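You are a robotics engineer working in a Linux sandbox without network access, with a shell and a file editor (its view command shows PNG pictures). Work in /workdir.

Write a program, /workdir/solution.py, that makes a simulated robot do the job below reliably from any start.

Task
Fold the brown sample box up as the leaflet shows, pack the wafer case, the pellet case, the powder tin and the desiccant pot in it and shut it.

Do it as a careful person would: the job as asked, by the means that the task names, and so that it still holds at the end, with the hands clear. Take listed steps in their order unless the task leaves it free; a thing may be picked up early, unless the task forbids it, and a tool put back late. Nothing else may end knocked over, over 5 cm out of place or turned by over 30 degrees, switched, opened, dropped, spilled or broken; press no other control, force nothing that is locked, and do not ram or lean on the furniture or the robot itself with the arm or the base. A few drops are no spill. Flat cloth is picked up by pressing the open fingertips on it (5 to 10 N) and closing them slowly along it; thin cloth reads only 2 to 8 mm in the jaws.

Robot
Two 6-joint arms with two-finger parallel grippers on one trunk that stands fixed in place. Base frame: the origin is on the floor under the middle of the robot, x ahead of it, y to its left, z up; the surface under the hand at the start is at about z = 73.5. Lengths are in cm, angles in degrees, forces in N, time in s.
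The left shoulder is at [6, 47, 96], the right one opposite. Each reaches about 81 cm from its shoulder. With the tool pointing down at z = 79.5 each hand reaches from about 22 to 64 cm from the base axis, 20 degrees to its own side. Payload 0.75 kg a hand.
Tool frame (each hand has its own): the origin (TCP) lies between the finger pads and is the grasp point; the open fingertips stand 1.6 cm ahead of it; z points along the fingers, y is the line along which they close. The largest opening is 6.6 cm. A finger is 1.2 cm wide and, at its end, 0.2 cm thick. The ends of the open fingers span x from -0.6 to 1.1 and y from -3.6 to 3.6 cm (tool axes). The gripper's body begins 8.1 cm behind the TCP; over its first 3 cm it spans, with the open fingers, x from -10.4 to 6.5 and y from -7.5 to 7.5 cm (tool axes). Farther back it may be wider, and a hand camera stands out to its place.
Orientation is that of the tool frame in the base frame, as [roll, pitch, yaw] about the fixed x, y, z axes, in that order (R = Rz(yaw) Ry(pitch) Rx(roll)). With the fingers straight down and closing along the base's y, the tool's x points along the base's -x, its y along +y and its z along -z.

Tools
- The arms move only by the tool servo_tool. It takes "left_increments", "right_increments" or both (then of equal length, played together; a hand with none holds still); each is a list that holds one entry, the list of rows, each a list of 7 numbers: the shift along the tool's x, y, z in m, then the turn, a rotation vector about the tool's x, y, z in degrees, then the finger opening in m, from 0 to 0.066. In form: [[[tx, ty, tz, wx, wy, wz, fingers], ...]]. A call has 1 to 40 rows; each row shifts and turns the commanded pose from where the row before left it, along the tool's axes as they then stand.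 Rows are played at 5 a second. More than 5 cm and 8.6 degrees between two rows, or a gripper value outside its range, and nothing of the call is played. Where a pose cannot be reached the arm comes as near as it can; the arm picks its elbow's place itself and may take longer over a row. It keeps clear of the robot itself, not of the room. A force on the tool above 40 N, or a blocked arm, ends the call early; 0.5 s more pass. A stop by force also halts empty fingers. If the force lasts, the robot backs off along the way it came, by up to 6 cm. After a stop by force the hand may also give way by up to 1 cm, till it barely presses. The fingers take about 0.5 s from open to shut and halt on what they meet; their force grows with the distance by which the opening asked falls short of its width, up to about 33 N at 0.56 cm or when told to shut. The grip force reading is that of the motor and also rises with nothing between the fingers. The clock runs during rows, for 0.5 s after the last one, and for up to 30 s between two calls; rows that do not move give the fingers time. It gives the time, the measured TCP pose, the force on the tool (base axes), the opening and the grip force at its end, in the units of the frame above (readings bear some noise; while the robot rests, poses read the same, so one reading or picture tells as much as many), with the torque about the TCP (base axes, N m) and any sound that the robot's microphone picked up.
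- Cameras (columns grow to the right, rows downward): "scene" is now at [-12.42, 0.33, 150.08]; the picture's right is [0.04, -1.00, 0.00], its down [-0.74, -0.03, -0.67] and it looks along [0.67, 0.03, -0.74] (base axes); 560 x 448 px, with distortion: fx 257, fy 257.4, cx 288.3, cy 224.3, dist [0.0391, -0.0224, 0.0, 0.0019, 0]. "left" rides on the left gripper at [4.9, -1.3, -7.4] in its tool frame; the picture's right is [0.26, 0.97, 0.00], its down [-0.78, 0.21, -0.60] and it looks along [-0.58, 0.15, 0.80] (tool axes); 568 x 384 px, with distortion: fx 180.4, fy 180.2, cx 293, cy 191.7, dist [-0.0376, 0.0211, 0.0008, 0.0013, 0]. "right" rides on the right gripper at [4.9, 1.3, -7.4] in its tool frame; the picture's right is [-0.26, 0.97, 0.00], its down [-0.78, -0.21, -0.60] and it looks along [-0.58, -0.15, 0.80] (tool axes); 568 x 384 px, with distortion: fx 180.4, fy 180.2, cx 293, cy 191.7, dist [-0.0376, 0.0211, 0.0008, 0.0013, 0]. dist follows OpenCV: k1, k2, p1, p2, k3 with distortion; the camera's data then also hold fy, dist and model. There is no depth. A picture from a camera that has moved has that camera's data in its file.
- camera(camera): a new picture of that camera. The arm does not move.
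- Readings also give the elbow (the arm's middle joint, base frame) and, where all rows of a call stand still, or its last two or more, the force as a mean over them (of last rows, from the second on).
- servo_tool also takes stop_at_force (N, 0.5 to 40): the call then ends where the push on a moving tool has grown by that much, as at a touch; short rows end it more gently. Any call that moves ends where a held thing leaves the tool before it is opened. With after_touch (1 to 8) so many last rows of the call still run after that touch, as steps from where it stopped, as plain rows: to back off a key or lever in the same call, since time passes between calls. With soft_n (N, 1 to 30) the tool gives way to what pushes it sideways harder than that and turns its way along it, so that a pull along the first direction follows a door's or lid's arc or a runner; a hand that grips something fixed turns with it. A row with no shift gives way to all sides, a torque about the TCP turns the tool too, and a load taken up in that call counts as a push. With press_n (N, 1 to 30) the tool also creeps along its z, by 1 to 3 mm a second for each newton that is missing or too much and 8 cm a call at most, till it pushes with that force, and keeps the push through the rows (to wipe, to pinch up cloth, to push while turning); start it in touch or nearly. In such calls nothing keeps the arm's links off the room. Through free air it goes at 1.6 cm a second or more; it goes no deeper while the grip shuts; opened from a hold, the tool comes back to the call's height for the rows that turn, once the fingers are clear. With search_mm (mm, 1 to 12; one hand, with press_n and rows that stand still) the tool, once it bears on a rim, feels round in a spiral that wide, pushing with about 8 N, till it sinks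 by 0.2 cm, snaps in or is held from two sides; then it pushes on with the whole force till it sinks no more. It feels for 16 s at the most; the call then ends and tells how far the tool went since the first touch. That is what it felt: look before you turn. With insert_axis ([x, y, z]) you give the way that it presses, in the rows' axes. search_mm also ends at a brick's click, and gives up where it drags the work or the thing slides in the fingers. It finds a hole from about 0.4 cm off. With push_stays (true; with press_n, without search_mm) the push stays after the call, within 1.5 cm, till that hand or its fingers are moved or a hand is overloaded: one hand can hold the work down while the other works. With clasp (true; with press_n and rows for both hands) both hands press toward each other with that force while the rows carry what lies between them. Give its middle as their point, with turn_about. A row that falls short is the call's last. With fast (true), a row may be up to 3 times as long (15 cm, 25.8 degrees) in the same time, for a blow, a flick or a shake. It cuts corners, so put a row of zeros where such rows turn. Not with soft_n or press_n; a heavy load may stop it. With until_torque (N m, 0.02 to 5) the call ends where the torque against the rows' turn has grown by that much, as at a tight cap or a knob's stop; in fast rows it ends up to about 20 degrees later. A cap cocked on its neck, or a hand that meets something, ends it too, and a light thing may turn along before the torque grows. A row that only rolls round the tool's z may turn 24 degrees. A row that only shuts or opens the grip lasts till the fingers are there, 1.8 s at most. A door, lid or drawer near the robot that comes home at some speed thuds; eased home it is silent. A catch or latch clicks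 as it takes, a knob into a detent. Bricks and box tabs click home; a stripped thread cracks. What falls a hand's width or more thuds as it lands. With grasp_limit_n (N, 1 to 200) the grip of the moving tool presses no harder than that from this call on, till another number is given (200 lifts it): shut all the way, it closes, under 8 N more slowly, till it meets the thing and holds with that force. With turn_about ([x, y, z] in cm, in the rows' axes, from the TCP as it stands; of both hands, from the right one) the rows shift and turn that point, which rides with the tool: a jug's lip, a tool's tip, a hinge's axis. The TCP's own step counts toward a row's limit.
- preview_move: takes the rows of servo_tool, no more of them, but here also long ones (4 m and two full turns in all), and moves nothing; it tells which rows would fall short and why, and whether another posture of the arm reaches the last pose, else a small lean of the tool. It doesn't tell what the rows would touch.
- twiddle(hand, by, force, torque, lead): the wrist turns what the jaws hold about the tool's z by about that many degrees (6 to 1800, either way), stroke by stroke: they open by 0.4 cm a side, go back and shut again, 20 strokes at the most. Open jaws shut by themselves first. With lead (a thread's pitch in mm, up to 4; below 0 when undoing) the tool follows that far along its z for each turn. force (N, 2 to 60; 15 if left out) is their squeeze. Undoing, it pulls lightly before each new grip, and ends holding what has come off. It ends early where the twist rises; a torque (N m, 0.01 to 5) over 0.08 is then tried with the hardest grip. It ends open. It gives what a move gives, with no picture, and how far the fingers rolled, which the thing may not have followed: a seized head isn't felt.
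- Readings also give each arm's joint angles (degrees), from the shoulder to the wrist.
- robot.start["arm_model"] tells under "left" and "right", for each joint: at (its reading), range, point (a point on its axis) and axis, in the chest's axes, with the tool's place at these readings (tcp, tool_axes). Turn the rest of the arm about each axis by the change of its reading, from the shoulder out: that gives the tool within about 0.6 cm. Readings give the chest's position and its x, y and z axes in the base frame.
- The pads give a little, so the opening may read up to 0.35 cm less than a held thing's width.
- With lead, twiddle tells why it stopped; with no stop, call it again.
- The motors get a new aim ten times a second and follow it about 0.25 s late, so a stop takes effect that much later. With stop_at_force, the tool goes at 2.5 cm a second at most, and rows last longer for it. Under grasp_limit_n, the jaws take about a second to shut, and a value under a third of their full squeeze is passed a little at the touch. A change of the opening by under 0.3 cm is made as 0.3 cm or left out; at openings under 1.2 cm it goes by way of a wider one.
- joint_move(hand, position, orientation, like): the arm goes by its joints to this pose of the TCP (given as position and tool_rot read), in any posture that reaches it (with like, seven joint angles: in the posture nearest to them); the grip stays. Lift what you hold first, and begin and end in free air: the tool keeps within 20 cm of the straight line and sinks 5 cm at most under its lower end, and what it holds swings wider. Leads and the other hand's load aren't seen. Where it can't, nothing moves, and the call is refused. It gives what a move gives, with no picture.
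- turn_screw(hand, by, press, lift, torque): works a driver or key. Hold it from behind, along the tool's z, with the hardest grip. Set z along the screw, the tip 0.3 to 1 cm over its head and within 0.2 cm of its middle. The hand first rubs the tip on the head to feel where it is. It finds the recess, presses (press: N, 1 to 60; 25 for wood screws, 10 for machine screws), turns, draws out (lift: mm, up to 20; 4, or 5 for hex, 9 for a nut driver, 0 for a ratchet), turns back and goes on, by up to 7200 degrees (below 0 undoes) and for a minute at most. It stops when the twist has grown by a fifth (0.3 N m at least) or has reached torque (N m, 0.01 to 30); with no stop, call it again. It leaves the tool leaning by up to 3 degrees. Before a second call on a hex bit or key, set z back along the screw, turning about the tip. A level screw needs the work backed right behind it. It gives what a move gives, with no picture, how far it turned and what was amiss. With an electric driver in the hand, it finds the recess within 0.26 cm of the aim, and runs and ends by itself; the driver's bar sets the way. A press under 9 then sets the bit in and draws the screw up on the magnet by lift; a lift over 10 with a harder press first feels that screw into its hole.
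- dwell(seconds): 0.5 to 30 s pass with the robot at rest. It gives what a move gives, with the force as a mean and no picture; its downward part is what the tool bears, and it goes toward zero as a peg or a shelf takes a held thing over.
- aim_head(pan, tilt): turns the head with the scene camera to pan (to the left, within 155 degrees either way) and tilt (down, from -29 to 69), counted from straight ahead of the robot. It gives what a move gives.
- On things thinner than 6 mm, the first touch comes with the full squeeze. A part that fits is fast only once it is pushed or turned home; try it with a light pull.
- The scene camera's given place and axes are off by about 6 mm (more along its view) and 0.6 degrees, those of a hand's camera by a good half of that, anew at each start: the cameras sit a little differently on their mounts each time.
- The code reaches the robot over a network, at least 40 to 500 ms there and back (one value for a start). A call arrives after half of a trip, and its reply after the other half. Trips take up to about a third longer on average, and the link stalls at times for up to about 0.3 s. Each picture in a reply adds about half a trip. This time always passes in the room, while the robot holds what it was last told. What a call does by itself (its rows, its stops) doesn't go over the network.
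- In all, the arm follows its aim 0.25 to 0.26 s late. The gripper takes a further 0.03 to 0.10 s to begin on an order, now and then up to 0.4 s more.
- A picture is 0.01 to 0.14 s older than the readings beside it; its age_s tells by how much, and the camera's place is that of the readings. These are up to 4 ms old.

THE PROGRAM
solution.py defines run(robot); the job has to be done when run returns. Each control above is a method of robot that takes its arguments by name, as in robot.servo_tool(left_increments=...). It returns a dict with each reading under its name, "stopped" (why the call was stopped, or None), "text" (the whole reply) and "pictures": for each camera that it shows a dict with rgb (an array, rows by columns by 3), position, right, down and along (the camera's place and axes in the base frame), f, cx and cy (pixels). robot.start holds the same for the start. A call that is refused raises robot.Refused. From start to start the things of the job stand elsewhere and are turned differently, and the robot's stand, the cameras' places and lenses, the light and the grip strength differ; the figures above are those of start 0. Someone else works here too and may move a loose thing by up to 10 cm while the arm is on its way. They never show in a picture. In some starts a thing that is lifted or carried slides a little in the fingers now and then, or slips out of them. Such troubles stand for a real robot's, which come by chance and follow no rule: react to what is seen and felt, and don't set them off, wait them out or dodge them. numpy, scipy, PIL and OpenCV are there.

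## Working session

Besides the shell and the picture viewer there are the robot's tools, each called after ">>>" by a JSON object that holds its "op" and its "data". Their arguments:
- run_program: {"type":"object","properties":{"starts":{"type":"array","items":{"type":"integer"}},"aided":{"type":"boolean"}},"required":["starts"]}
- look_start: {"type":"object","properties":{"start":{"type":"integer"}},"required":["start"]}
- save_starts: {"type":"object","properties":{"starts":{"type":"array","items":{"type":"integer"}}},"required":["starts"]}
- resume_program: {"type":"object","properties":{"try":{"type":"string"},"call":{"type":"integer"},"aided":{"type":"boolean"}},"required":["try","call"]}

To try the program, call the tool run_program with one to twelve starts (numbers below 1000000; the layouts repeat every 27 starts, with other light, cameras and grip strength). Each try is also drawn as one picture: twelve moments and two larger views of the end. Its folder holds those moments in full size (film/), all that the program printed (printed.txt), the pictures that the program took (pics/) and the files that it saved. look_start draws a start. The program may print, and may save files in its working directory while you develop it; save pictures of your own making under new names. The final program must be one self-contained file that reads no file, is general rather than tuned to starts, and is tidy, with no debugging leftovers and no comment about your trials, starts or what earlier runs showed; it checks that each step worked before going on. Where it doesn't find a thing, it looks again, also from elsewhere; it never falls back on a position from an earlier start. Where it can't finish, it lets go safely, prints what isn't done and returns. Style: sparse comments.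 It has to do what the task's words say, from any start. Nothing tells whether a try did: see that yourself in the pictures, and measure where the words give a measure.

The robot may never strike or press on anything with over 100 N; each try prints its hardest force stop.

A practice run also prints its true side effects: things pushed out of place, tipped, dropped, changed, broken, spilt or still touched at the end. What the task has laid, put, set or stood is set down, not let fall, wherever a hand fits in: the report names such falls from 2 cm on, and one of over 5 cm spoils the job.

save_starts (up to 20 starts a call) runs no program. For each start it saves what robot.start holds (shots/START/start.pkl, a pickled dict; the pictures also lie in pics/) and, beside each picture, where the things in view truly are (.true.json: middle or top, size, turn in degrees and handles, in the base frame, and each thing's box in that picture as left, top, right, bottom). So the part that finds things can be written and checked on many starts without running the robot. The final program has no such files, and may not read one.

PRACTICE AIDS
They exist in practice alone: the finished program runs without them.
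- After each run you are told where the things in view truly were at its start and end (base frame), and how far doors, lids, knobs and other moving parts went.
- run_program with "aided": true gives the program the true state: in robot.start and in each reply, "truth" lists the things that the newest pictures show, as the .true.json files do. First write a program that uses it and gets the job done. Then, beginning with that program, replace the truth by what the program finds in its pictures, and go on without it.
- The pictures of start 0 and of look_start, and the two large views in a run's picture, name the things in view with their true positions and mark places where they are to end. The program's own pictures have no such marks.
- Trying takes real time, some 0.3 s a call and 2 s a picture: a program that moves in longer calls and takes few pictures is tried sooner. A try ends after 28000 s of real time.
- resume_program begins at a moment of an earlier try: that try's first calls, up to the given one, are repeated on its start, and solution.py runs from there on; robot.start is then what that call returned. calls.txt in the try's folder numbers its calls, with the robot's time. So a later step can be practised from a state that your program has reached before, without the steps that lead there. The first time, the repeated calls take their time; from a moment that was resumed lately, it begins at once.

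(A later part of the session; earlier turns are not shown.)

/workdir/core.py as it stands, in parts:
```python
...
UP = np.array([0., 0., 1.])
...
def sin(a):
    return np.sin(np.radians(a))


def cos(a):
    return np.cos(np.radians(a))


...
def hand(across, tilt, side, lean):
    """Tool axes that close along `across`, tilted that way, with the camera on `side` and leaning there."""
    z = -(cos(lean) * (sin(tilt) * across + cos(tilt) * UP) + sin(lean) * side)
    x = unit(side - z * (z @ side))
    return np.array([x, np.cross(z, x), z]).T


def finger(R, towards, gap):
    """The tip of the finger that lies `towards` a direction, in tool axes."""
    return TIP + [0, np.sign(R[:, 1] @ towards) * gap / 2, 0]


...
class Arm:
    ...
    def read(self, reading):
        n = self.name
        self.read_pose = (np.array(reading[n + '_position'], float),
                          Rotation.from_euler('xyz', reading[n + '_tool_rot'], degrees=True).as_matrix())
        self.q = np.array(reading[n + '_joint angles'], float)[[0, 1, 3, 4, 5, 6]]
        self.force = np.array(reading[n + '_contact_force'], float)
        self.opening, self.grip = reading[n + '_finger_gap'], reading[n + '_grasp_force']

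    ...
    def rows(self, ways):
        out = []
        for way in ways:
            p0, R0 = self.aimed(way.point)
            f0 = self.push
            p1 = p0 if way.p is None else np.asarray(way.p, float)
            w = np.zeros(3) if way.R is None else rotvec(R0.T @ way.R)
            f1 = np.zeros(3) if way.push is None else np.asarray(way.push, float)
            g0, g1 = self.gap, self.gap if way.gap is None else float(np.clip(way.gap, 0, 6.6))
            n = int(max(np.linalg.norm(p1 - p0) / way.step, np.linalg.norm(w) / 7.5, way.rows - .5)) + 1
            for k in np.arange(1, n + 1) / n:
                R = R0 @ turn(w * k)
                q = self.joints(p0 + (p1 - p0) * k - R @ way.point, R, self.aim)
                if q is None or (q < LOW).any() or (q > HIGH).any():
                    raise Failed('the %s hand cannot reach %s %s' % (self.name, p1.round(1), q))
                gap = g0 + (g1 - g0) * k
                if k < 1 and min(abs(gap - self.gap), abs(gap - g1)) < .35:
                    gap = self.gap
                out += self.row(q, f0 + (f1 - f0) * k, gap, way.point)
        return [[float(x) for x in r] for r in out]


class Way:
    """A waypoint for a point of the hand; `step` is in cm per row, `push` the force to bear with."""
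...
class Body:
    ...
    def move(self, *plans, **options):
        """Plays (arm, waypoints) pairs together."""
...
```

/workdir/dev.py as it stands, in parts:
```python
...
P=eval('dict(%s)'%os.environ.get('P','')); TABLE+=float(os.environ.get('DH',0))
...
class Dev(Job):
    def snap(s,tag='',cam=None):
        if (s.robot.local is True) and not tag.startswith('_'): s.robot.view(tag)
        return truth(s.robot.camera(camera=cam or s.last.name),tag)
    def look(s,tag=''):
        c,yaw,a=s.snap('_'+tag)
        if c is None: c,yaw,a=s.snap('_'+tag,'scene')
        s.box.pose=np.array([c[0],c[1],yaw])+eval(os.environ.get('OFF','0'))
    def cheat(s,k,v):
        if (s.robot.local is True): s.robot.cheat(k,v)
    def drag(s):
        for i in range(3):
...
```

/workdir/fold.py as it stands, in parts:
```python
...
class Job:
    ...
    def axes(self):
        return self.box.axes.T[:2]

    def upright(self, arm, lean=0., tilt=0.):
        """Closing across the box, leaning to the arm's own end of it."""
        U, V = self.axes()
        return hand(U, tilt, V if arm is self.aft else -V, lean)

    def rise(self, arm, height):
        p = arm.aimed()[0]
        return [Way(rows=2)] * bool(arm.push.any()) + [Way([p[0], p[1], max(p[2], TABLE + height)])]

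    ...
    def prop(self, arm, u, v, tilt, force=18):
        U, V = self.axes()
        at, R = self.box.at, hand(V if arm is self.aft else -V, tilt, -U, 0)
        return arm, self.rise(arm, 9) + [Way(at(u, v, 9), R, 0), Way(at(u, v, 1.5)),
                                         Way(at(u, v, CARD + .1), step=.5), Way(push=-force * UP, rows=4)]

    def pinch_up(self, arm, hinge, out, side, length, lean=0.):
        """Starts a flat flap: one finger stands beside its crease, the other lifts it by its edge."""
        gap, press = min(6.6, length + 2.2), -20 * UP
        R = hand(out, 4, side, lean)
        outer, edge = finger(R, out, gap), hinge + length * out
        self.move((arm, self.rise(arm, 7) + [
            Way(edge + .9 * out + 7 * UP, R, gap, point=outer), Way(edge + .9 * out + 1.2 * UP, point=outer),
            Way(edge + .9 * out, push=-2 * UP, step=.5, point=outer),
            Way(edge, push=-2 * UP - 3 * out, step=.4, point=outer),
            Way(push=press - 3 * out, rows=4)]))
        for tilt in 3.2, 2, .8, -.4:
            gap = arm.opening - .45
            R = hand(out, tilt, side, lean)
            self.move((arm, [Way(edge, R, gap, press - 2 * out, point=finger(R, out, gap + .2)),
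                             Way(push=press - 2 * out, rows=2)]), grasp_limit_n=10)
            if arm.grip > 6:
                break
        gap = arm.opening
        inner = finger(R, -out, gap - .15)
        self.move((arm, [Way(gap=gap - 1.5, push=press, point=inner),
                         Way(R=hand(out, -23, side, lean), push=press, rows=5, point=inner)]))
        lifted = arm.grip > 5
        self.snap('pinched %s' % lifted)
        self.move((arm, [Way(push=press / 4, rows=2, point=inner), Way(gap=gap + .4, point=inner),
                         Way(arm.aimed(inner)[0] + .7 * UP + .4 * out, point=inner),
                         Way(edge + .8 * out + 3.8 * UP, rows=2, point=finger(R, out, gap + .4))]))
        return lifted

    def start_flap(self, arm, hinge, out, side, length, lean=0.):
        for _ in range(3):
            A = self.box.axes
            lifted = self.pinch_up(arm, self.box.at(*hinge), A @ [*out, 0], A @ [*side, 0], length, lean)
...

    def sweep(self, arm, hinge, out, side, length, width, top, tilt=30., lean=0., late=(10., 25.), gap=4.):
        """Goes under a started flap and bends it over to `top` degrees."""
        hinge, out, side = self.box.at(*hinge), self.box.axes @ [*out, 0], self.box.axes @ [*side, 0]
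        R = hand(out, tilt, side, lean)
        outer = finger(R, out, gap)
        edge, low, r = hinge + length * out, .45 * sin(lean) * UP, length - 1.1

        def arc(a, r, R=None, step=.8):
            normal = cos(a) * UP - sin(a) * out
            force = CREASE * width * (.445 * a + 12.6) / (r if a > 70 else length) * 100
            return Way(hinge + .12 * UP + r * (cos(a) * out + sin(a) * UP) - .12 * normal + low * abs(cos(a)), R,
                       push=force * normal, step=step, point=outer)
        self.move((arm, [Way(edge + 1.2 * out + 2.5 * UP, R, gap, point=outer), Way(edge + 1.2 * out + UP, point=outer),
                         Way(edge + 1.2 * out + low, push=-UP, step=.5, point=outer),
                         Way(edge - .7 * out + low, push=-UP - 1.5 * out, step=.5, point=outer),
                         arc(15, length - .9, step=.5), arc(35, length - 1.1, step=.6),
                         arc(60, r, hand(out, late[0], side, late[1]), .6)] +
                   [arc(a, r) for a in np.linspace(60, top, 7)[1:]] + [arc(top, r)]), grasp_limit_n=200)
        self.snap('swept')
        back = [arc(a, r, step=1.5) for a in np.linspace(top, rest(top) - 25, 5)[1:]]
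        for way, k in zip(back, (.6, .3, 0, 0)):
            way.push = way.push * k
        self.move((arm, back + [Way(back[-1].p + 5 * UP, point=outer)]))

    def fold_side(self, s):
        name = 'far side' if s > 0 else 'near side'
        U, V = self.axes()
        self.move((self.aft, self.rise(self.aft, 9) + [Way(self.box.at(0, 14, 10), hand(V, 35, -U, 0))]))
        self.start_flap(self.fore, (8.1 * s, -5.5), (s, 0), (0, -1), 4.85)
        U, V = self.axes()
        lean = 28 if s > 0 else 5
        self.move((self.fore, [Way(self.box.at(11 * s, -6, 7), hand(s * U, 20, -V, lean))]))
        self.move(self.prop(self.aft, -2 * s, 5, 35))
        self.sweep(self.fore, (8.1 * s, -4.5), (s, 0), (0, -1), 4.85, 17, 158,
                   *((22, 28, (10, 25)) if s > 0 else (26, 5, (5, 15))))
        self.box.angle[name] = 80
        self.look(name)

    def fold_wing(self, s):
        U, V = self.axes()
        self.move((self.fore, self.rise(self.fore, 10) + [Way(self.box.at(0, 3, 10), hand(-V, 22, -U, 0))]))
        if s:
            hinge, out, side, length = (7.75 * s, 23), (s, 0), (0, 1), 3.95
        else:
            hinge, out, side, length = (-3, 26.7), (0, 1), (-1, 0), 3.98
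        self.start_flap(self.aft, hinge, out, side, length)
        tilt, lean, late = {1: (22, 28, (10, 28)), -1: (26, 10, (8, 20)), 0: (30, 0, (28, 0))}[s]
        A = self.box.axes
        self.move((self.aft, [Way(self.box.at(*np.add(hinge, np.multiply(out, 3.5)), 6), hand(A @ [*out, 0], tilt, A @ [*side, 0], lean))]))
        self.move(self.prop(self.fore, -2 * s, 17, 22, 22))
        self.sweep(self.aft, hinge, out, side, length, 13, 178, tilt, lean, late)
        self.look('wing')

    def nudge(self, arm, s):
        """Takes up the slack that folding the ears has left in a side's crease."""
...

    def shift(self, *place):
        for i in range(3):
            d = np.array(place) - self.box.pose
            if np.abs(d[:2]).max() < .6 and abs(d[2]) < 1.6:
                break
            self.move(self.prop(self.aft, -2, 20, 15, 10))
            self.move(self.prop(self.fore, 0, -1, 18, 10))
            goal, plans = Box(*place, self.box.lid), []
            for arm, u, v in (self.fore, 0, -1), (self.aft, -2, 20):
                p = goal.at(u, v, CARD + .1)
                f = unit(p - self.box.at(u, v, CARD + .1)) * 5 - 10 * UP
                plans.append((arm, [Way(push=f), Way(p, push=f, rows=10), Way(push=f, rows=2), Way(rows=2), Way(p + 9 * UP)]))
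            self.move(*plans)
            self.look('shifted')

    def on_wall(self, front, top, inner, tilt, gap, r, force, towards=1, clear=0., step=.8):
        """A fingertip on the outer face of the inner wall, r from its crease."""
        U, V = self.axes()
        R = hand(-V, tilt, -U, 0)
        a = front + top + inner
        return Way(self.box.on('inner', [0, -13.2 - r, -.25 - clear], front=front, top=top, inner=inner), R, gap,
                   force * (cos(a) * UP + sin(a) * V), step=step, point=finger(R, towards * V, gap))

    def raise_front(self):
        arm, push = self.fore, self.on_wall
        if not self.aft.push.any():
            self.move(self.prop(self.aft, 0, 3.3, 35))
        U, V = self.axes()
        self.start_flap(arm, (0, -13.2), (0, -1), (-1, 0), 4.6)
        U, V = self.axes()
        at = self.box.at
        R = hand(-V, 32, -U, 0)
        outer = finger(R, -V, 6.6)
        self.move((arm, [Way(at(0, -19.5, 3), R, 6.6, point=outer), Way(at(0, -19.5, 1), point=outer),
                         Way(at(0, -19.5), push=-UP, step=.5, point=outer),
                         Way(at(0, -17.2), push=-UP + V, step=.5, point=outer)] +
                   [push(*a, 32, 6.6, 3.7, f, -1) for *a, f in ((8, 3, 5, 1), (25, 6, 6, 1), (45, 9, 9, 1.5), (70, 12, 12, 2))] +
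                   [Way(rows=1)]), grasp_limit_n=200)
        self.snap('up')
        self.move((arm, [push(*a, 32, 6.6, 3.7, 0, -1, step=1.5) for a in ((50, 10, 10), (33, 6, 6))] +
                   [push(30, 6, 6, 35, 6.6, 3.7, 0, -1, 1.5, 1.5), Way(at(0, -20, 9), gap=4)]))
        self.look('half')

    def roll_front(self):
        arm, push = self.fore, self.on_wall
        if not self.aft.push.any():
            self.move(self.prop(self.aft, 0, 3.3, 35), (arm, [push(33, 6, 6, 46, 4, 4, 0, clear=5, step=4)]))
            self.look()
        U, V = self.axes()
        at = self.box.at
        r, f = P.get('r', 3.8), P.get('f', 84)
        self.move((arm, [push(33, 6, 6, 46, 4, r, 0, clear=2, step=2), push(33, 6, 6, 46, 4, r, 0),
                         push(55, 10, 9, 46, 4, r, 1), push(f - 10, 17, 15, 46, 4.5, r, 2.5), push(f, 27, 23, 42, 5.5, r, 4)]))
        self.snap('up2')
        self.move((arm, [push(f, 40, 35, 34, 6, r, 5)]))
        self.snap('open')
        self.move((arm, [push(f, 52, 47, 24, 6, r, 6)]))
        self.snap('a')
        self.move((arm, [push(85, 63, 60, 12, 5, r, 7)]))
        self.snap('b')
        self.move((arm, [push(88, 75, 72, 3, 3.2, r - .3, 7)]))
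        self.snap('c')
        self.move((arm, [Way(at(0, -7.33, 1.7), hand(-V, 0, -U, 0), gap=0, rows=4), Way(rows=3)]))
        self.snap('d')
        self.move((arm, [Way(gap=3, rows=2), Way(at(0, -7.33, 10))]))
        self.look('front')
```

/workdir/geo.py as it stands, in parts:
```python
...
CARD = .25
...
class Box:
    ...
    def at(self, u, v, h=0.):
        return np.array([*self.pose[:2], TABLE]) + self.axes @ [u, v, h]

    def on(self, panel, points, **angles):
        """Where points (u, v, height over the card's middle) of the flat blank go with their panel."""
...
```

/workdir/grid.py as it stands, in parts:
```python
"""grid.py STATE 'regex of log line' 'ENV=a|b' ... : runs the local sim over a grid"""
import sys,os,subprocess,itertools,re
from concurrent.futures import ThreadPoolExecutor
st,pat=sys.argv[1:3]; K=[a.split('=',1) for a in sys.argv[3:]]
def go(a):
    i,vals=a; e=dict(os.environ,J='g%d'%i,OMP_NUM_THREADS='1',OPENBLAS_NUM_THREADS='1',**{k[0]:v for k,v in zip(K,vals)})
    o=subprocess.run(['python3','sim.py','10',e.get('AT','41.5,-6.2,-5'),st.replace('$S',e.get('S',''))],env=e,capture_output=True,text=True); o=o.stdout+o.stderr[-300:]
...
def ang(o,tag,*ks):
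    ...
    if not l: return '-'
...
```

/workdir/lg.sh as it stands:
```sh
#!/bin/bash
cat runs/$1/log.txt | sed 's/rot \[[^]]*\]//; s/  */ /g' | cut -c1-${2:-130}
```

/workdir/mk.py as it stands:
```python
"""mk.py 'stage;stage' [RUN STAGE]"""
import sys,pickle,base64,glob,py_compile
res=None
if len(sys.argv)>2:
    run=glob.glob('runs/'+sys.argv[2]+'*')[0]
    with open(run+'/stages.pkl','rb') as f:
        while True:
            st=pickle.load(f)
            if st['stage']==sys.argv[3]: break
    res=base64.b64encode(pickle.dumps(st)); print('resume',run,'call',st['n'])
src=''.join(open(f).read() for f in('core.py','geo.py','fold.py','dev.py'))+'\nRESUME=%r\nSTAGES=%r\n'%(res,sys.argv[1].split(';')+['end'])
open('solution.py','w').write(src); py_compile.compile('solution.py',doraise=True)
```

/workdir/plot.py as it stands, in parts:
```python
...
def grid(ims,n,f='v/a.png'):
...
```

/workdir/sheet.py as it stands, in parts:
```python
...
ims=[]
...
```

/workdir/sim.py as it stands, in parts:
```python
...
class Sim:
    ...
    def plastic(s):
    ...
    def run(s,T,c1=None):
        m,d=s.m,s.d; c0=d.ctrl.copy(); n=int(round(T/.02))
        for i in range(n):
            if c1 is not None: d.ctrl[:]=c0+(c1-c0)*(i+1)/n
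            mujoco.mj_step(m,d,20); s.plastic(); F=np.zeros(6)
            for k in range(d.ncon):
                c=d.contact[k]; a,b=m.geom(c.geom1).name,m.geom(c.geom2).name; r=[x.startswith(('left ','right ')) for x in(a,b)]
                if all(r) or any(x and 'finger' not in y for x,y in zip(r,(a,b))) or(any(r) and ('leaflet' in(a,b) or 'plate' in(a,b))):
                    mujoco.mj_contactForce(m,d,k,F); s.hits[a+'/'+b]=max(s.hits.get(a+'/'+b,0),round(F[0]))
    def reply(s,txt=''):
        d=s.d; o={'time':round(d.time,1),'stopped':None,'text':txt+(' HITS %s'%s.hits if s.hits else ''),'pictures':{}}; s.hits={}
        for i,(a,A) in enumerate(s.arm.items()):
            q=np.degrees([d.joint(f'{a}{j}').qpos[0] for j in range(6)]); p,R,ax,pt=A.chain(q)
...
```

```bash
cd /workdir && python3 - <<'E'
s=open('fold.py').read()
a=s.index("    def pinch_up("); b=s.index("    def sweep(")
s=s[:a]+'''    def pinch_up(self, arm, hinge, out, side, length, lean=0.):
        """Starts a flat flap: one finger stands beside its crease, the other lifts it by its edge."""
        hinge, out, side = self.box.at(*hinge), self.box.axes @ [*out, 0], self.box.axes @ [*side, 0]
        gap, press = min(6.6, length + 2.2), -22 * UP - 3 * out
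        R = hand(out, 4.5, side, lean)
        outer, edge = finger(R, out, gap), hinge + length * out
        foot = edge - (gap + .25) * out + CARD * UP
        ways = self.rise(arm, 7) + [
            Way(edge + .9 * out + 7 * UP, R, gap, point=outer), Way(edge + .9 * out + 1.2 * UP, point=outer),
            Way(edge + .9 * out, push=-2 * UP, step=.5, point=outer),
            Way(edge - .25 * out, push=-2 * UP - 3 * out, step=.4, point=outer), Way(push=press, rows=4)]
        self.move((arm, ways))
        ways = []
        for tilt in 3, 1.9, .8, -.3, -1.4:
            gap -= .32
            inner = finger(R, -out, max(gap, length + .8))
            ways += [Way(foot, hand(out, tilt, side, lean), gap, press, point=inner), Way(push=press, point=inner)]
        self.move((arm, ways), grasp_limit_n=7)
        self.move((arm, [Way(foot, hand(out, -22, side, lean), push=press, rows=6, point=inner)]))
        self.snap('pinched')
        self.move((arm, [Way(push=press / 4, rows=2, point=inner), Way(gap=length + 1.4, point=inner),
                         Way(foot + .7 * UP + .4 * out, point=inner),
                         Way(edge + .8 * out + 3.8 * UP, rows=2, point=finger(R, out, length + 1.4))]))

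    def start_flap(self, arm, name, *where):
        for _ in range(3):
            self.pinch_up(arm, *where)
            if self.look('started', name) > 5:
                return

'''+s[b:]
s=s.replace("self.start_flap(self.fore, (8.1","self.start_flap(self.fore, name, (8.1")
s=s.replace("self.start_flap(self.aft, hinge,","self.start_flap(self.aft, {1: 'far wing', -1: 'near wing', 0: 'flap'}[s], hinge,")
s=s.replace("self.start_flap(arm, (0, -13.2)","self.start_flap(arm, 'inner', (0, -13.2)")
s=s.replace("    def shift(self","""    def nudges(self):
        for s in (1, -1):
            self.nudge(self.fore, s)
        self.look('nudged')

    def shift(self""")
open('fold.py','w').write(s)
s=open('dev.py').read()
s=s.replace("def look(s,tag=''):","def look(s,tag='',name=None):")
s=s.replace("+eval(os.environ.get('OFF','0'))\n","+eval(os.environ.get('OFF','0'))\n        if name=='inner': return a.get('innerW',0)+a.get('Wtop',0)\n        if name: return a.get(name.replace('far ','R').replace('near ','L'),0)\n")
open('dev.py','w').write(s)
s=open('core.py').read()
s=s.replace("abs(gap - g1)) < .35","abs(gap - g1)) < .31")
open('core.py','w').write(s)
E
python3 mk.py 'fold_side(1)' && ALL=1 NS=3 MF=.8 J=1 python3 sim.py 10 41.5,-6.2,-5 | cut -c1-190 | sed -n 3,12p
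python3 mk.py 'nudges();raise_front();roll_front();shift(41.5,-13,2);fold_wing(1);shift(44.5,-13,2);fold_wing(-1);fold_wing(0)' 022 'roll_front()'
```

```text
2.1 l  aim [42.72  7.75 10.  ] err [-0.  0.  0.] rot [0. 0. 0.] push [0. 0. 0.] F [ 3. -1.  9.] gap 6.6 -0.0
7.8 r  aim [ 50.4  -12.5    0.26] err [ 0.14  0.03 -0.01] rot [-0.1 -0.3 -0.3] push [ -3.   0. -22.] F [34. 23. 27.] gap 6.58 -1.2
10.5 r  aim [ 49.91 -12.46   0.32] err [ 0.35 -0.25  0.01] rot [ 0.1 -0.3 -0.5] push [ -3.   0. -22.] F [31. 21. 15.] gap 6.27 7.0
12.4 r  aim [ 49.71 -12.44   1.31] err [ 0.25 -0.25  0.13] rot [ 0.1 -0.1 -0.5] push [ -3.   0. -22.] F [20. 16. 18.] gap 6.06 7.0
   TRUTH pinched [41.1, -6.3, 73.6] -5.5 0 Rside=32
14.3 r  aim [ 51.83 -12.62   2.63] err [ 0. -0. -0.] rot [ 0. -0. -0.] push [0. 0. 0.] F [-20. -19.   5.] gap 6.25 -0.0
   TRUTH _started [40.9, -6.3, 73.6] -5.8 0 Rside=13
16.4 r  aim [ 51.24 -13.38   7.  ] err [ 0. -0. -0.] rot [-0. -0. -0.] push [0. 0. 0.] F [-33. -14.   4.] gap 6.25 0.0
19.9 l  aim [39.42 -1.12  0.35] err [-0.03  0.05 -0.02] rot [ 0.1 -0.  -0.1] push [  0.   0. -18.] F [ 2. -1. 26.] gap -0.06 -3.4
26.8 r #  HITS {'right q1': 67} aim [ 43.13 -11.05   2.18] err [0.14 0.02 0.33] rot [ 0.3  0.1 -0.2] push [ -5.   1. -13.] F [13.  2. 26.] gap 3.98 -1.3
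resume runs/022_start10 call 54
```

>>> {"op": "resume_program", "data": {"try": "022_start10", "call": 54, "aided": true}}

```text
start 10: the program ran to its end; ended at 210 s after 24 calls; force stops 1, the hardest at 40 N; side effects: courier box is still touched; courier box roll is still touched; courier box inner is still touched; picture: runs/025_start10/film.png
truly, at the start (base frame, cm): brown sample box middle [48.3, -6.6, 73.6], turned 1.0 degrees; wafer case middle [42.9, 32.0, 74.4], turned -160.0 degrees; brown sample box inside top [48.3, -6.5, 73.8], turned 1.0 degrees; pellet case middle [57.0, 41.1, 74.4], turned -23.0 degrees; powder tin middle [52.6, -29.8, 74.5], turned -125.0 degrees; desiccant pot middle [44.6, -43.2, 74.5], turned -157.0 degrees; brown sample box left side middle [37.7, -6.9, 73.6], turned to -0.0 degrees (shut 90.0, open 0.0); brown sample box left front ear middle [38.0, -17.1, 73.6], turned to -0.0 degrees (shut 90.0, open 0.0); brown sample box left lid wing middle [38.3, 13.1, 73.6], turned to 0.0 degrees (shut 90.0, open 0.0); brown sample box left back ear middle [37.5, 3.1, 73.6], turned to 0.0 degrees (shut 90.0, open 0.0); brown sample box front wall middle [48.5, -16.7, 73.6], turned to -0.0 degrees (shut 90.0, open 0.0); brown sample box lid middle [47.8, 13.0, 73.6], turned to 0.0 degrees (shut 90.0, open 0.0); brown sample box wall top middle [48.6, -19.5, 73.6], turned to -0.0 degrees (shut 90.0, open 0.0); brown sample box back wall middle [48.1, 3.4, 73.6], turned to -0.0 degrees (shut 90.0, open 0.0); brown sample box inner wall middle [48.7, -22.2, 73.6], turned to 0.0 degrees (shut 90.0, open 0.0); brown sample box lid flap middle [47.6, 22.1, 73.6], turned to 0.0 degrees (shut 90.0,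 open 0.0)
truly, at the end (base frame, cm): brown sample box middle [42.6, -6.2, 73.6], turned -5.0 degrees; wafer case middle [42.9, 32.0, 74.4], turned -160.0 degrees; brown sample box inside top [42.6, -6.0, 73.8], turned -5.0 degrees; pellet case middle [57.0, 41.1, 74.4], turned -23.0 degrees; powder tin middle [52.6, -29.8, 74.5], turned -125.0 degrees; desiccant pot middle [44.6, -43.2, 74.5], turned -157.0 degrees; brown sample box inner wall middle [42.2, -10.8, 78.9], turned to 55.0 degrees (shut 90.0, open 0.0); brown sample box wall top middle [41.9, -13.3, 78.7], turned to 33.4 degrees (shut 90.0, open 0.0); brown sample box front wall middle [41.9, -13.7, 76.1], turned to 93.0 degrees (shut 90.0, open 0.0); brown sample box back wall middle [43.5, 3.9, 73.7], turned to 0.2 degrees (shut 90.0, open 0.0); brown sample box left back ear middle [37.4, 1.8, 76.5], turned to 87.1 degrees (shut 90.0, open 0.0); brown sample box right back ear middle [49.2, 1.0, 76.5], turned to 80.6 degrees (shut 90.0, open 0.0); brown sample box left front ear middle [36.2, -11.9, 76.5], turned to 110.7 degrees (shut 90.0, open 0.0); brown sample box right side middle [51.1, -6.9, 76.0], turned to 80.2 degrees (shut 90.0, open 0.0); brown sample box left side middle [34.1, -5.4, 76.0], turned to 80.3 degrees (shut 90.0, open 0.0); brown sample box lid middle [44.4, 13.4, 73.7], turned to -0.3 degrees (shut 90.0, open 0.0)
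truly, parts that move: brown sample box left side turns from 90 (shut) to 0 (open) degrees: -0 at the start, -0 to 151.2 on the way, 80.3 at the end; brown sample box left front ear turns from 90 (shut) to 0 (open) degrees: -0 at the start, -41.8 to 150.9 on the way, 110.7 at the end; brown sample box left lid wing turns from 90 (shut) to 0 (open) degrees: 0 at the start, 0 to 0.2 on the way, 0.2 at the end; brown sample box left back ear turns from 90 (shut) to 0 (open) degrees: 0 at the start, -41.8 to 165 on the way, 87.1 at the end; brown sample box front wall turns from 90 (shut) to 0 (open) degrees: -0 at the start, -0.2 to 95.7 on the way, 93 at the end; brown sample box lid turns from 90 (shut) to 0 (open) degrees: 0 at the start, -0.3 to 0 on the way, -0.3 at the end; brown sample box wall top turns from 90 (shut) to 0 (open) degrees: -0 at the start, -0 to 37.4 on the way, 33.4 at the end; brown sample box back wall turns from 90 (shut) to 0 (open) degrees: -0 at the start, -0 to 0.2 on the way, 0.2 at the end
FAILED a move was stopped: stopped in row 4 (right hand): the force on the tool passed its limit at 40 N (the readings are from after the stop); the commanded pose is now the measured one
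```

```bash
cd /workdir; ./lg.sh 025_start10 140; python3 sheet.py 025 '-3:' 3
```

```text
# STAGE nudges() call 54
161.5 r aim [ 52.27 -11.96 8.3 ] err [ 0. -0.18 -0.56] push [0. 0. 0.] F [-1. 0. -4.] gap 0.0 17.4
166.3 r aim [31.59 -9.79 8.3 ] err [-0.05 -0.03 -0.09] push [0. 0. 0.] F [-0. -1. -5.] gap 0.0 17.7
 TRUTH _nudged [42.4, -6.4, 73.6] -6.0 0 Lbear=87 Lfear=80 Lside=81 Rbear=81 Rfear=81 Rside=70
# STAGE raise_front() call 57
172.6 r aim [ 40.91 -20.58 0.26] err [-0.32 -0.25 -0.25] push [ 0. 3. -22.] F [ 0. -2. 19.] gap 6.56 0.1
175.5 r aim [ 40.97 -19.97 0.32] err [-0.31 -0.92 -0.08] push [ 0. 3. -22.] F [-14. -15. 27.] gap 6.25 7.7
178.1 r aim [ 40.99 -19.78 1.26] err [-0.29 -0.75 0.09] push [ 0. 3. -22.] F [-14. -16. 29.] gap 6.05 5.6
 TRUTH pinched [42.4, -6.3, 73.6] -6.0 0 Lbear=87 Lfear=80 Lside=81 Rbear=81 Rfear=81 Rside=70 Wtop=15 innerW=19
181.2 r aim [ 40.75 -22.13 2.68] err [-0.01 0.01 -0.27] push [0. 0. 0.] F [ 8. 7. -3.] gap 6.09 0.1
 TRUTH _started [42.5, -6.3, 73.6] -6.0 0 Lbear=87 Lfear=80 Lside=81 Rbear=81 Rfear=81 Rside=70 Wtop=2 innerW=5
189.7 r aim [ 41.81 -12.88 10.8 ] err [ 0.06 -0.26 -0.14] push [0. 0. 0.] F [-6. -4. 2.] gap 6.6 0.2
 TRUTH up [42.5, -6.3, 73.6] -6.0 0 Lbear=87 Lfear=84 Lside=78 Rbear=81 Rfear=81 Rside=70 Wtop=10 fW=69 innerW=12
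193.3 r aim [ 40.41 -26.19 9. ] err [0.02 0.2 0.1 ] push [0. 0. 0.] F [ 6. 2. -5.] gap 4.05 0.0
 TRUTH _half [42.5, -6.3, 73.6] -6.0 0 Lbear=87 Lfear=80 Lside=78 Rbear=81 Rfear=81 Rside=70 Wtop=4 fW=34 innerW=7
# STAGE roll_front() call 67
199.1 r aim [ 41.71 -13.78 6.64] err [-0.01 0.05 -0.05] push [ 0. 3. -3.] F [-6. -4. 4.] gap 5.5 0.0
 TRUTH up2 [42.5, -6.3, 73.6] -6.0 0 Lbear=87 Lfear=108 Lside=76 Rbear=81 Rfear=102 Rside=70 Wtop=14 fW=94 innerW=15
201.5 r aim [ 41.79 -13.08 5.42] err [0.05 0.28 0.05] push [ 0. 2. -5.] F [-4. -3. 7.] gap 6.07 1.3
 TRUTH open [42.5, -6.3, 73.6] -6.0 0 Lbear=87 Lfear=114 Lside=74 Rbear=81 Rfear=110 Rside=71 Wtop=33 fW=96 innerW=20
203.6 r aim [ 41.81 -12.88 4.24] err [0.1 0.3 0.53] push [-0. -0. -6.] F [-8. -4. 14.] gap 6.09 1.9
 TRUTH a [42.5, -6.3, 73.6] -6.0 0 Lbear=87 Lfear=116 Lside=76 Rbear=81 Rfear=117 Rside=76 Wtop=37 fW=96 innerW=36
205.5 r aim [ 41.82 -12.74 3.21] err [0.22 0.55 1.86] push [-0. -3. -6.] F [-15. -12. 29.] gap 4.97 0.0
 TRUTH b [42.5, -6.3, 73.6] -6.0 0 Lbear=87 Lfear=117 Lside=78 Rbear=81 Rfear=118 Rside=78 Wtop=35 fW=95 innerW=45
207.8 r aim [ 41.81 -12.83 2.34] err [0.24 1.15 2.84] push [-1. -6. -4.] F [-17. -8. 34.] gap 3.65 9.7
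 TRUTH c [42.5, -6.3, 73.6] -5.0 0 Lbear=87 Lfear=117 Lside=79 Rbear=81 Rfear=118 Rside=79 Wtop=29 fW=94 innerW=57
209.8 r # stops so far: 1, the hardest at 40 N | stopped in row 4 (right hand): the force on the tool passed its limit at 40 N (the readings
FAILED a move was stopped: stopped in row 4 (right hand): the force on the tool passed its limit at 40 N (the readings are from after the st
runs/025_start10 11
```

View /workdir/v/a.jpg

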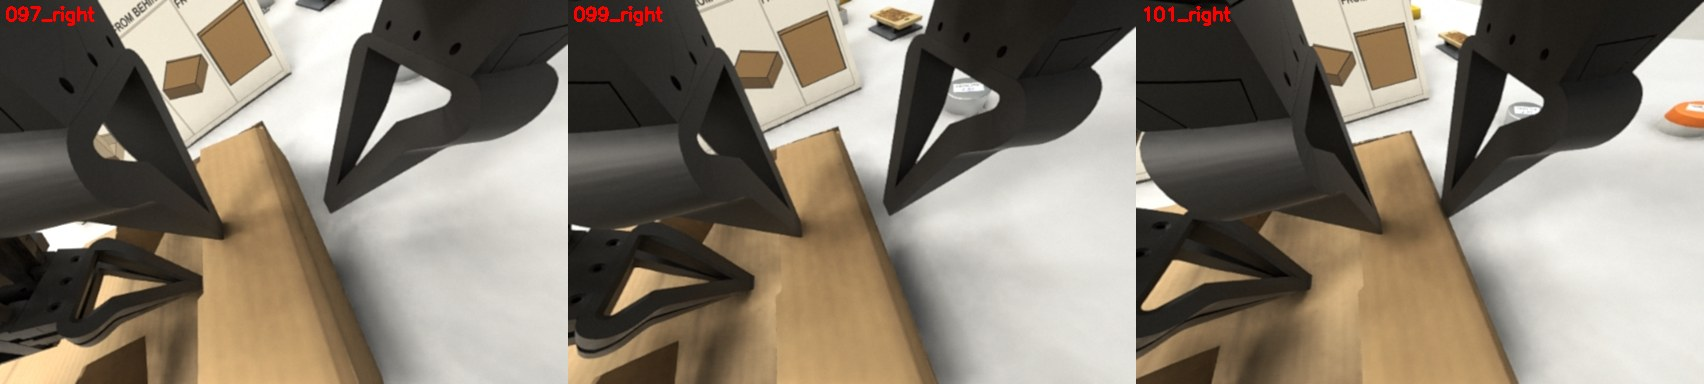

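```bash
cd /workdir && python3 - <<'E'
s=open('fold.py').read()
s=s.replace("    def pinch_up(self","""    def brace(self, force=18):
        \"\"\"Clamps the near side upright and bears down, which holds the box and stops the front wall.\"\"\"
        arm, at = self.aft, self.box.at
        R = self.upright(arm, 25, P.get('bt', 2))
        self.move((arm, self.rise(arm, 9) + [Way(at(-8.6, 4.5, 8), R, 5), Way(at(-8.6, 1.5, 2.5), step=1.5),
                                             Way(at(-8.1, 1, 1), gap=3, rows=2), Way(gap=0, rows=6), Way(rows=2),
                                             Way(at(-8.1, 1, .5), push=-force * UP, rows=4)]), grasp_limit_n=25)

    def pinch_up(self""")
s=s.replace("""            self.move(self.prop(self.aft, 0, 3.3, 35), (arm, [push(33, 6, 6, 46, 4, 4, 0, clear=5, step=4)]))
""","""            self.brace() if P.get('b', 1) else self.move(self.prop(self.aft, 0, 3.3, 35))
            self.move((arm, [push(33, 6, 6, 46, 4, 4, 0, clear=5, step=4)]))
""")
open('fold.py','w').write(s)
E
python3 mk.py 'roll_front()'
cat > gf.sh <<'E'
python3 grid.py 'st($S,front=33,top=5,inner=6)' "' '.join(ang(o,t,'fW','Wtop','innerW','Lfear','Rfear','Lside','Rside') for t in('up2','a','c'))+(' CLICK' if 'CLICK' in o else '')+''.join(re.findall('FAILED.{50}',o)[:1])+''.join(re.findall(r'.\w+ \w+/\w+ \w+.: \d+',o)[:2])" "$@"
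E
./gf.sh 'S=70,near_side=78' 'KF=8|5' 'P=b=0|b=1|b=1,bt=5' 'MF=.5'
```

```text
bash: ./gf.sh: Permission denied
```

```bash
cd /workdir && chmod +x gf.sh && ./gf.sh 'S=70,near_side=78' 'KF=8|5' 'P=b=0|b=1|b=1,bt=5' 'MF=.5'
```

```text
8 b=0 : 90,18,18,94,97,75,67 93,36,45,104,117,80,76 86,63,80,89,89,86,86 CLICK
8 b=1 : 91,21,18,90,98,88,67 91,45,42,90,119,88,79 86,69,79,89,89,89,87 CLICK'left bracket/right camera': 19'left bracket/right camera': 8
8 b=1,bt=5 : 7,0,2,70,78,91,66 7,0,2,70,78,91,66 7,0,2,70,78,91,66'left bracket/right camera': 39
5 b=0 : 92,16,16,96,99,75,67 95,35,43,109,118,78,76 86,65,78,89,89,86,86 CLICK
5 b=1 : 91,20,17,90,99,88,67 91,45,42,90,119,88,79 86,69,79,89,89,88,87 CLICK'left bracket/right camera': 18'left bracket/right camera': 6
5 b=1,bt=5 : 6,0,2,70,78,91,66 6,0,2,70,78,91,66 6,0,2,70,78,91,66'left bracket/right camera': 39
```

```bash
cd /workdir && python3 - <<'E'
s=open('fold.py').read()
s=s.replace("""            self.brace() if P.get('b', 1) else self.move(self.prop(self.aft, 0, 3.3, 35))
            self.move((arm, [push(33, 6, 6, 46, 4, 4, 0, clear=5, step=4)]))
""","""            self.move((arm, self.rise(arm, 9) + [push(33, 6, 6, 46, 4, 4, 0, clear=5, step=4)]))
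            self.brace() if P.get('b', 1) else self.move(self.prop(self.aft, 0, 3.3, 35))
""")
s=s.replace("R = self.upright(arm, 25, P.get('bt', 2))","R = self.upright(arm, 30, P.get('bt', 2))")
s=s.replace("Way(at(-8.6, 4.5, 8), R, 5), Way(at(-8.6, 1.5, 2.5), step=1.5),\n                                             Way(at(-8.1, 1, 1), gap=3, rows=2)","Way(at(-8.6, 2, 8), R, 5), Way(at(-8.6, 1, 2.5), step=1.5),\n                                             Way(at(-8.1, .5, 1.1), gap=3, rows=2)").replace("Way(at(-8.1, 1, .5), push","Way(at(-8.1, .5, .55), push")
open('fold.py','w').write(s)
E
python3 mk.py 'roll_front()'
./gf.sh 'S=68,near_side=70' 'KF=5' 'P=b=0|b=1|b=1,bt=5|b=1,bt=-2' 'MF=.5' 'MU=.4|.7'; KF=5 python3 sim.py 10 41.5,-6.2,-5 'st(68,front=33,top=5,inner=6)' | cut -c1-150 | grep -v TRUTH
```

```text
b=0 .4 : 95,14,14,101,102,67,65 101,31,35,125,126,74,73 99,35,46,131,131,79,79
b=0 .7 : 94,14,15,101,101,67,65 101,28,37,123,124,73,72 100,34,44,132,132,78,78
b=1 .4 : 91,21,18,90,99,88,65 91,45,41,90,123,88,77 86,69,74,89,89,88,87 CLICK
b=1 .7 : 14,0,2,69,78,88,64 14,0,2,69,78,88,64 14,0,2,69,78,88,64
b=1,bt=5 .4 : 6,0,2,70,78,91,64 6,0,2,70,78,91,64 6,0,2,70,78,91,64
b=1,bt=5 .7 : 16,0,2,80,78,90,64 18,0,2,81,78,90,64 21,0,2,82,78,91,64
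b=1,bt=-2 .4 : 91,19,17,91,99,85,65 92,44,41,95,123,85,77 86,62,81,89,89,86,86 CLICK
b=1,bt=-2 .7 : 91,19,17,92,99,84,65 93,40,38,105,120,84,73 93,31,66,122,128,85,85'left bracket/right camera': 30'left bracket/right camera': 26
# STAGE roll_front() call 0
21.4 r #  HITS {'CLICK': 0} aim [ 40.8  -13.51   1.7 ] err [-0.07  0.    0.05] rot [-0.1  0.1  0. ] push [0. 0. 0.] F [-15. -14.   7.] gap 0.77 33.0
# STAGE end call 17
END 23.10000000000525
```

View /workdir/v/a.jpg

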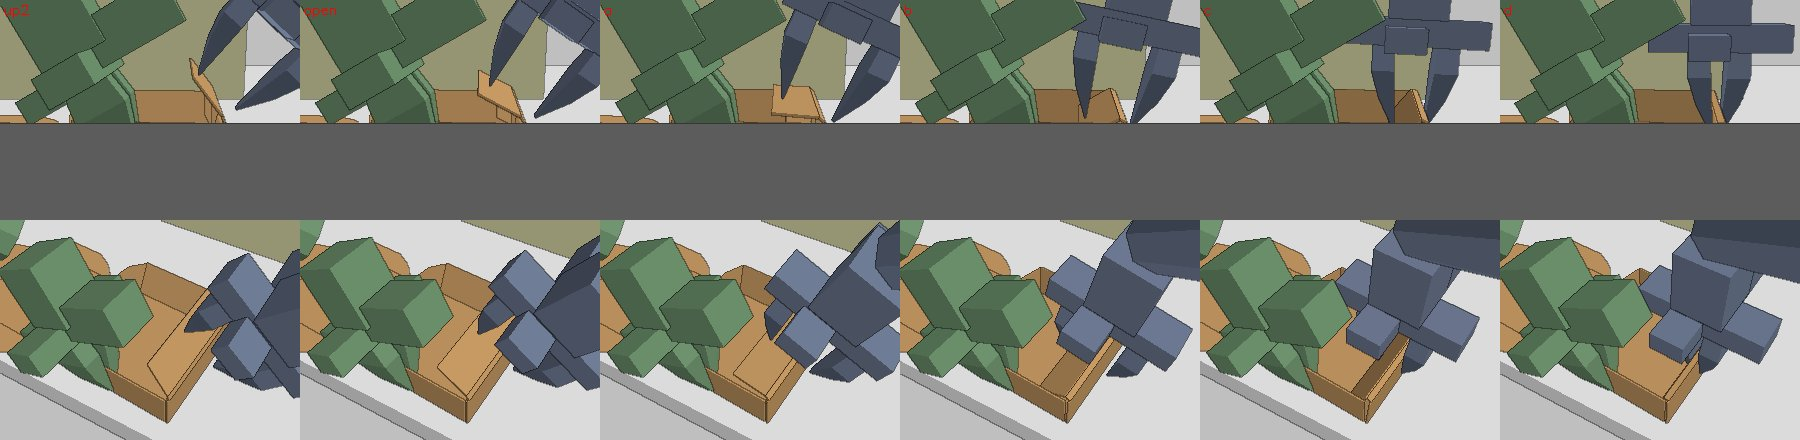

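```bash
cd /workdir && python3 - <<'E'
s=open('sim.py').read()
s=s.replace("mujoco.mj_step(m,d,20); s.plastic(); F=np.zeros(6)","""mujoco.mj_step(m,d,20); s.plastic(); F=np.zeros(6)
            if i%5==4:
                for a in('rails','camera','bracket','motor','finger1','finger-1'):
                    for b in('rails','camera','bracket','motor','finger1','finger-1'):
                        ga,gb=m.geom('left '+a).id,m.geom('right '+b).id
                        if np.linalg.norm(d.geom_xpos[ga]-d.geom_xpos[gb])>m.geom_rbound[ga]+m.geom_rbound[gb]+.015: continue
                        x=mujoco.mj_geomDistance(m,d,ga,gb,.015,None)*100
                        if x<1.4: s.hits['~%s-%s'%(a,b)]=min(s.hits.get('~%s-%s'%(a,b),9),round(x,1))""")
open('sim.py','w').write(s)
E
KF=5 P=bt=5 J=1 ALL=1 python3 sim.py 10 41.5,-6.2,-5 'st(68,front=33,top=5,inner=6)' | cut -c1-170 | head -9;  KF=5 J=1 python3 sim.py 10 41.5,-6.2,-5 'st(68,front=33,top=5,inner=6)' | cut -c1-130
```

```text
   TRUTH  [41.5, -6.2, 73.6] -5.0 0 Lbear=80 Lfear=80 Lside=68 Rbear=80 Rfear=80 Rside=68 Wtop=5 fW=33 innerW=6
# STAGE roll_front() call 0
2.5 r  aim [ 39.74 -26.32   0.87] err [-0.1   0.32  0.71] rot [0.9 0.2 0.2] push [0. 0. 0.] F [-21.  -6.  32.] gap 3.92 -5.0
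9.8 l  aim [33.47 -5.    0.55] err [ 0.32  0.11 -0.07] rot [-0.  -0.9 -0.5] push [  0.   0. -18.] F [ 1. -1. 24.] gap 0.2 11.9
   TRUTH _ [41.8, -6.2, 73.6] -3.7 0 Lbear=78 Lfear=72 Lside=91 Rbear=78 Rfear=78 Rside=65 Wtop=2 fW=7 innerW=3
14.5 r  aim [ 41.31 -13.7    6.64] err [-0.48  0.39 -0.19] rot [-0.1  0.2  0.7] push [ 0.  3. -3.] F [-15.  -9.   8.] gap 5.5 0.0
   TRUTH up2 [41.9, -6.1, 73.6] -3.7 0 Lbear=78 Lfear=70 Lside=91 Rbear=78 Rfear=78 Rside=64 fW=6 innerW=2
15.8 r  aim [ 41.36 -13.01   5.42] err [-0.46  0.11 -0.43] rot [-0.4  0.4  0.6] push [ 0.  2. -5.] F [-14. -10.   8.] gap 6.0 0.0
   TRUTH open [41.9, -6.1, 73.6] -3.6 0 Lbear=78 Lfear=70 Lside=91 Rbear=78 Rfear=78 Rside=64 fW=6 innerW=2
   TRUTH  [41.5, -6.2, 73.6] -5.0 0 Lbear=80 Lfear=80 Lside=68 Rbear=80 Rfear=80 Rside=68 Wtop=5 fW=33 innerW=6
# STAGE roll_front() call 0
   TRUTH _ [41.3, -6.2, 73.6] -3.9 0 Lbear=78 Lfear=79 Lside=88 Rbear=78 Rfear=78 Rside=65 Wtop=2 fW=24 innerW=3
   TRUTH up2 [41.4, -6.1, 73.6] -3.7 0 Lbear=78 Lfear=90 Lside=88 Rbear=78 Rfear=99 Rside=65 Wtop=20 fW=91 innerW=17
   TRUTH open [41.4, -6.1, 73.6] -3.7 0 Lbear=78 Lfear=90 Lside=88 Rbear=78 Rfear=109 Rside=67 Wtop=33 fW=91 innerW=29
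   TRUTH a [41.4, -6.1, 73.6] -3.6 0 Lbear=78 Lfear=91 Lside=88 Rbear=78 Rfear=123 Rside=77 Wtop=45 fW=91 innerW=40
   TRUTH b [41.5, -6.1, 73.6] -3.8 0 Lbear=78 Lfear=89 Lside=88 Rbear=78 Rfear=93 Rside=85 Wtop=60 fW=89 innerW=61
19.3 r #  HITS {'~bracket-camera': 0.5} aim [ 40.85 -12.75   2.34] err [-0.27  0.09  0.02] rot [-0.1  0.2  0.3] push [-0. -6. -4.]
   TRUTH c [41.5, -6.2, 73.6] -4.1 0 Lbear=78 Lfear=89 Lside=88 Rbear=78 Rfear=89 Rside=87 Wtop=70 fW=86 innerW=74
21.4 r #  HITS {'~bracket-camera': 0.6, 'CLICK': 0} aim [ 40.8  -13.51   1.7 ] err [-0.07  0.    0.05] rot [-0.1  0.1  0. ] push [
   TRUTH d [41.5, -6.2, 73.6] -4.0 0 Lbear=77 Lfear=89 Lside=89 Rbear=77 Rfear=89 Rside=89 Wtop=91 fW=90 innerW=91
23.1 r #  HITS {'~bracket-camera': 0.0} aim [ 40.8  -13.51  10.  ] err [-0.03  0.03 -0.  ] rot [-0. -0.  0.] push [0. 0. 0.] F [-2
   TRUTH _front [41.5, -6.2, 73.6] -4.0 0 Lbear=77 Lfear=89 Lside=89 Rbear=77 Rfear=89 Rside=89 Wtop=90 fW=90 innerW=90
# STAGE end call 17
END 23.10000000000525
```

```bash
cd /workdir && python3 - <<'E'
s=open('fold.py').read()
a=s.index("    def on_wall(")
s=s[:a]+'''    def on_wall(self, front, top, inner, tilt, gap, r, force, towards=1, clear=0., step=.8):
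        """A fingertip on the outer face of the inner wall, r from its crease."""
        U, V = self.axes()
        R = hand(-V, tilt, -U, 0)
        a = front + top + inner
        return Way(self.box.on('inner', [1.5, -13.2 - r, -.25 - clear], front=front, top=top, inner=inner), R, gap,
                   force * (cos(a) * UP + sin(a) * V), step=step, point=finger(R, towards * V, gap))

    def raise_front(self):
        arm, push = self.fore, self.on_wall
        U, V = self.axes()
        self.move((arm, self.rise(arm, 9) + [Way(self.box.at(0, -17, 9), hand(-V, 4, -U, 0), 6.6)]))
        self.brace()
        self.look('braced')
        self.start_flap(arm, 'inner', (0, -13.2), (0, -1), (-1, 0), 4.6)
        U, V = self.axes()
        at = self.box.at
        R = hand(-V, 32, -U, 0)
        outer = finger(R, -V, 6.6)
        self.move((arm, [Way(at(1.5, -19.5, 3), R, 6.6, point=outer), Way(at(1.5, -19.5, 1), point=outer),
                         Way(at(1.5, -19.5), push=-UP, step=.5, point=outer),
                         Way(at(1.5, -17.2), push=-UP + V, step=.5, point=outer)] +
                   [push(*a, 32, 6.6, 3.7, f, -1) for *a, f in ((8, 3, 5, 1), (25, 6, 6, 1), (45, 9, 9, 1.5), (70, 12, 12, 2))] +
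                   [Way(rows=1)]), grasp_limit_n=200)
        self.snap('up')
        self.move((arm, [push(*a, 32, 6.6, 3.7, 0, -1, step=1.5) for a in ((50, 10, 10), (33, 6, 6))] +
                   [push(30, 6, 6, 35, 6.6, 3.7, 0, -1, 1.5, 1.5), Way(at(1.5, -20, 9), gap=4)]))
        self.look('half')

    def roll_front(self):
        arm, push = self.fore, self.on_wall
        if not self.aft.push.any():
            U, V = self.axes()
            self.move((arm, self.rise(arm, 12) + [Way(self.box.at(1.5, -20, 9), hand(-V, 35, -U, 0), 4)]))
            self.brace()
            self.look()
        U, V = self.axes()
        at = self.box.at
        r, f = P.get('r', 3.8), P.get('f', 87)
        self.move((arm, [push(33, 6, 6, 46, 4, r, 0, clear=2, step=2), push(33, 6, 6, 46, 4, r, 0),
                         push(55, 10, 9, 46, 4, r, 1), push(f - 10, 17, 15, 46, 4.5, r, 2.5), push(f, 27, 23, 42, 5.5, r, 4)]))
        self.snap('up2')
        self.move((arm, [push(f, 40, 35, 34, 6, r, 5)]))
        self.snap('open')
        r -= P.get('dr', .4)
        self.move((arm, [push(f, 52, 47, 24, 6, r, 6)]))
        self.snap('a')
        self.move((arm, [push(86, 63, 60, 12, 5, r, 7)]))
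        self.snap('b')
        self.move((arm, [push(88, 75, 72, 3, 3.2, r, 7)]))
        self.snap('c')
        self.move((arm, [Way(at(1.5, -7.33, 1.7), hand(-V, 0, -U, 0), gap=0, rows=4), Way(rows=3)]))
        self.snap('d')
        self.move((arm, [Way(gap=3, rows=2), Way(at(1.5, -7.33, 10))]))
        self.look('front')
        self.move((self.aft, [Way(rows=2), Way(gap=3, rows=2), Way(at(-8.1, 3, 9))]))
'''
s=s.replace("R = self.upright(arm, 30, P.get('bt', 2))","R = self.upright(arm, 32, P.get('bt', 2))")
open('fold.py','w').write(s)
E
python3 mk.py 'roll_front()'
./gf.sh 'S=68' 'KF=5' 'P=bt=0|bt=2|bt=5' 'MF=.5' 'MU=.4|.7'; KF=5 J=1 python3 sim.py 10 41.5,-6.2,-5 'st(68,front=33,top=5,inner=6)' | cut -c1-130 | grep HITS
python3 mk.py 'raise_front();roll_front();shift(41.5,-13,2);fold_wing(1);shift(44.5,-13,2);fold_wing(-1);fold_wing(0)' 022 'roll_front()'
```

```text
bt=0 .4 : 91,24,20,91,101,87,65 91,43,43,92,123,86,77 86,67,75,89,89,86,86 CLICK
bt=0 .7 : 91,23,20,91,101,86,65 91,40,41,93,119,86,74 92,39,64,93,128,86,89
bt=2 .4 : 70,2,3,87,79,88,64 54,2,3,85,79,88,64 68,5,5,87,79,88,64
bt=2 .7 : 14,0,2,69,78,88,64 14,0,2,68,78,88,64 14,0,2,68,78,88,64
bt=5 .4 : 6,0,2,70,78,91,64 6,0,2,70,78,91,64 6,0,2,70,78,91,64
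bt=5 .7 : 16,0,2,80,78,90,64 19,0,2,81,78,90,64 22,0,2,83,78,90,64
23.5 r #  HITS {'~bracket-camera': 1.2} aim [ 42.31 -13.61  10.  ] err [ 0.11 -0.2  -0.03] rot [-0.3 -0.1 -0. ] push [0. 0. 0.] F 
resume runs/022_start10 call 54
```

```bash
cd /workdir && cp solution.py /tmp/keep.py; python3 mk.py 'roll_front()';  KF=5 P=bt=5 J=1 ALL=1 python3 sim.py 10 41.5,-6.2,-5 'st(68,front=33,top=5,inner=6)' | cut -c1-170 | head -6; cp /tmp/keep.py solution.py
```

```text
   TRUTH  [41.5, -6.2, 73.6] -5.0 0 Lbear=80 Lfear=80 Lside=68 Rbear=80 Rfear=80 Rside=68 Wtop=5 fW=33 innerW=6
# STAGE roll_front() call 0
2.3 r  aim [ 41.25 -26.25   9.  ] err [-0. -0.  0.] rot [-0.  0. -0.] push [0. 0. 0.] F [ 3. -1. 12.] gap 4.0 -0.0
9.6 l  aim [33.47 -5.    0.55] err [ 0.26  0.08 -0.05] rot [-0.1 -1.1 -0.7] push [  0.   0. -18.] F [ 1. -1. 24.] gap 0.2 11.7
   TRUTH _ [41.8, -6.2, 73.6] -3.8 0 Lbear=79 Lfear=74 Lside=91 Rbear=78 Rfear=79 Rside=65 Wtop=2 fW=8 innerW=3
14.9 r  aim [ 42.83 -13.37   6.51] err [-0.5   0.39 -0.22] rot [-0.2  0.2  0.7] push [ 0.  3. -3.] F [-15.  -9.   8.] gap 5.5 0.0
```

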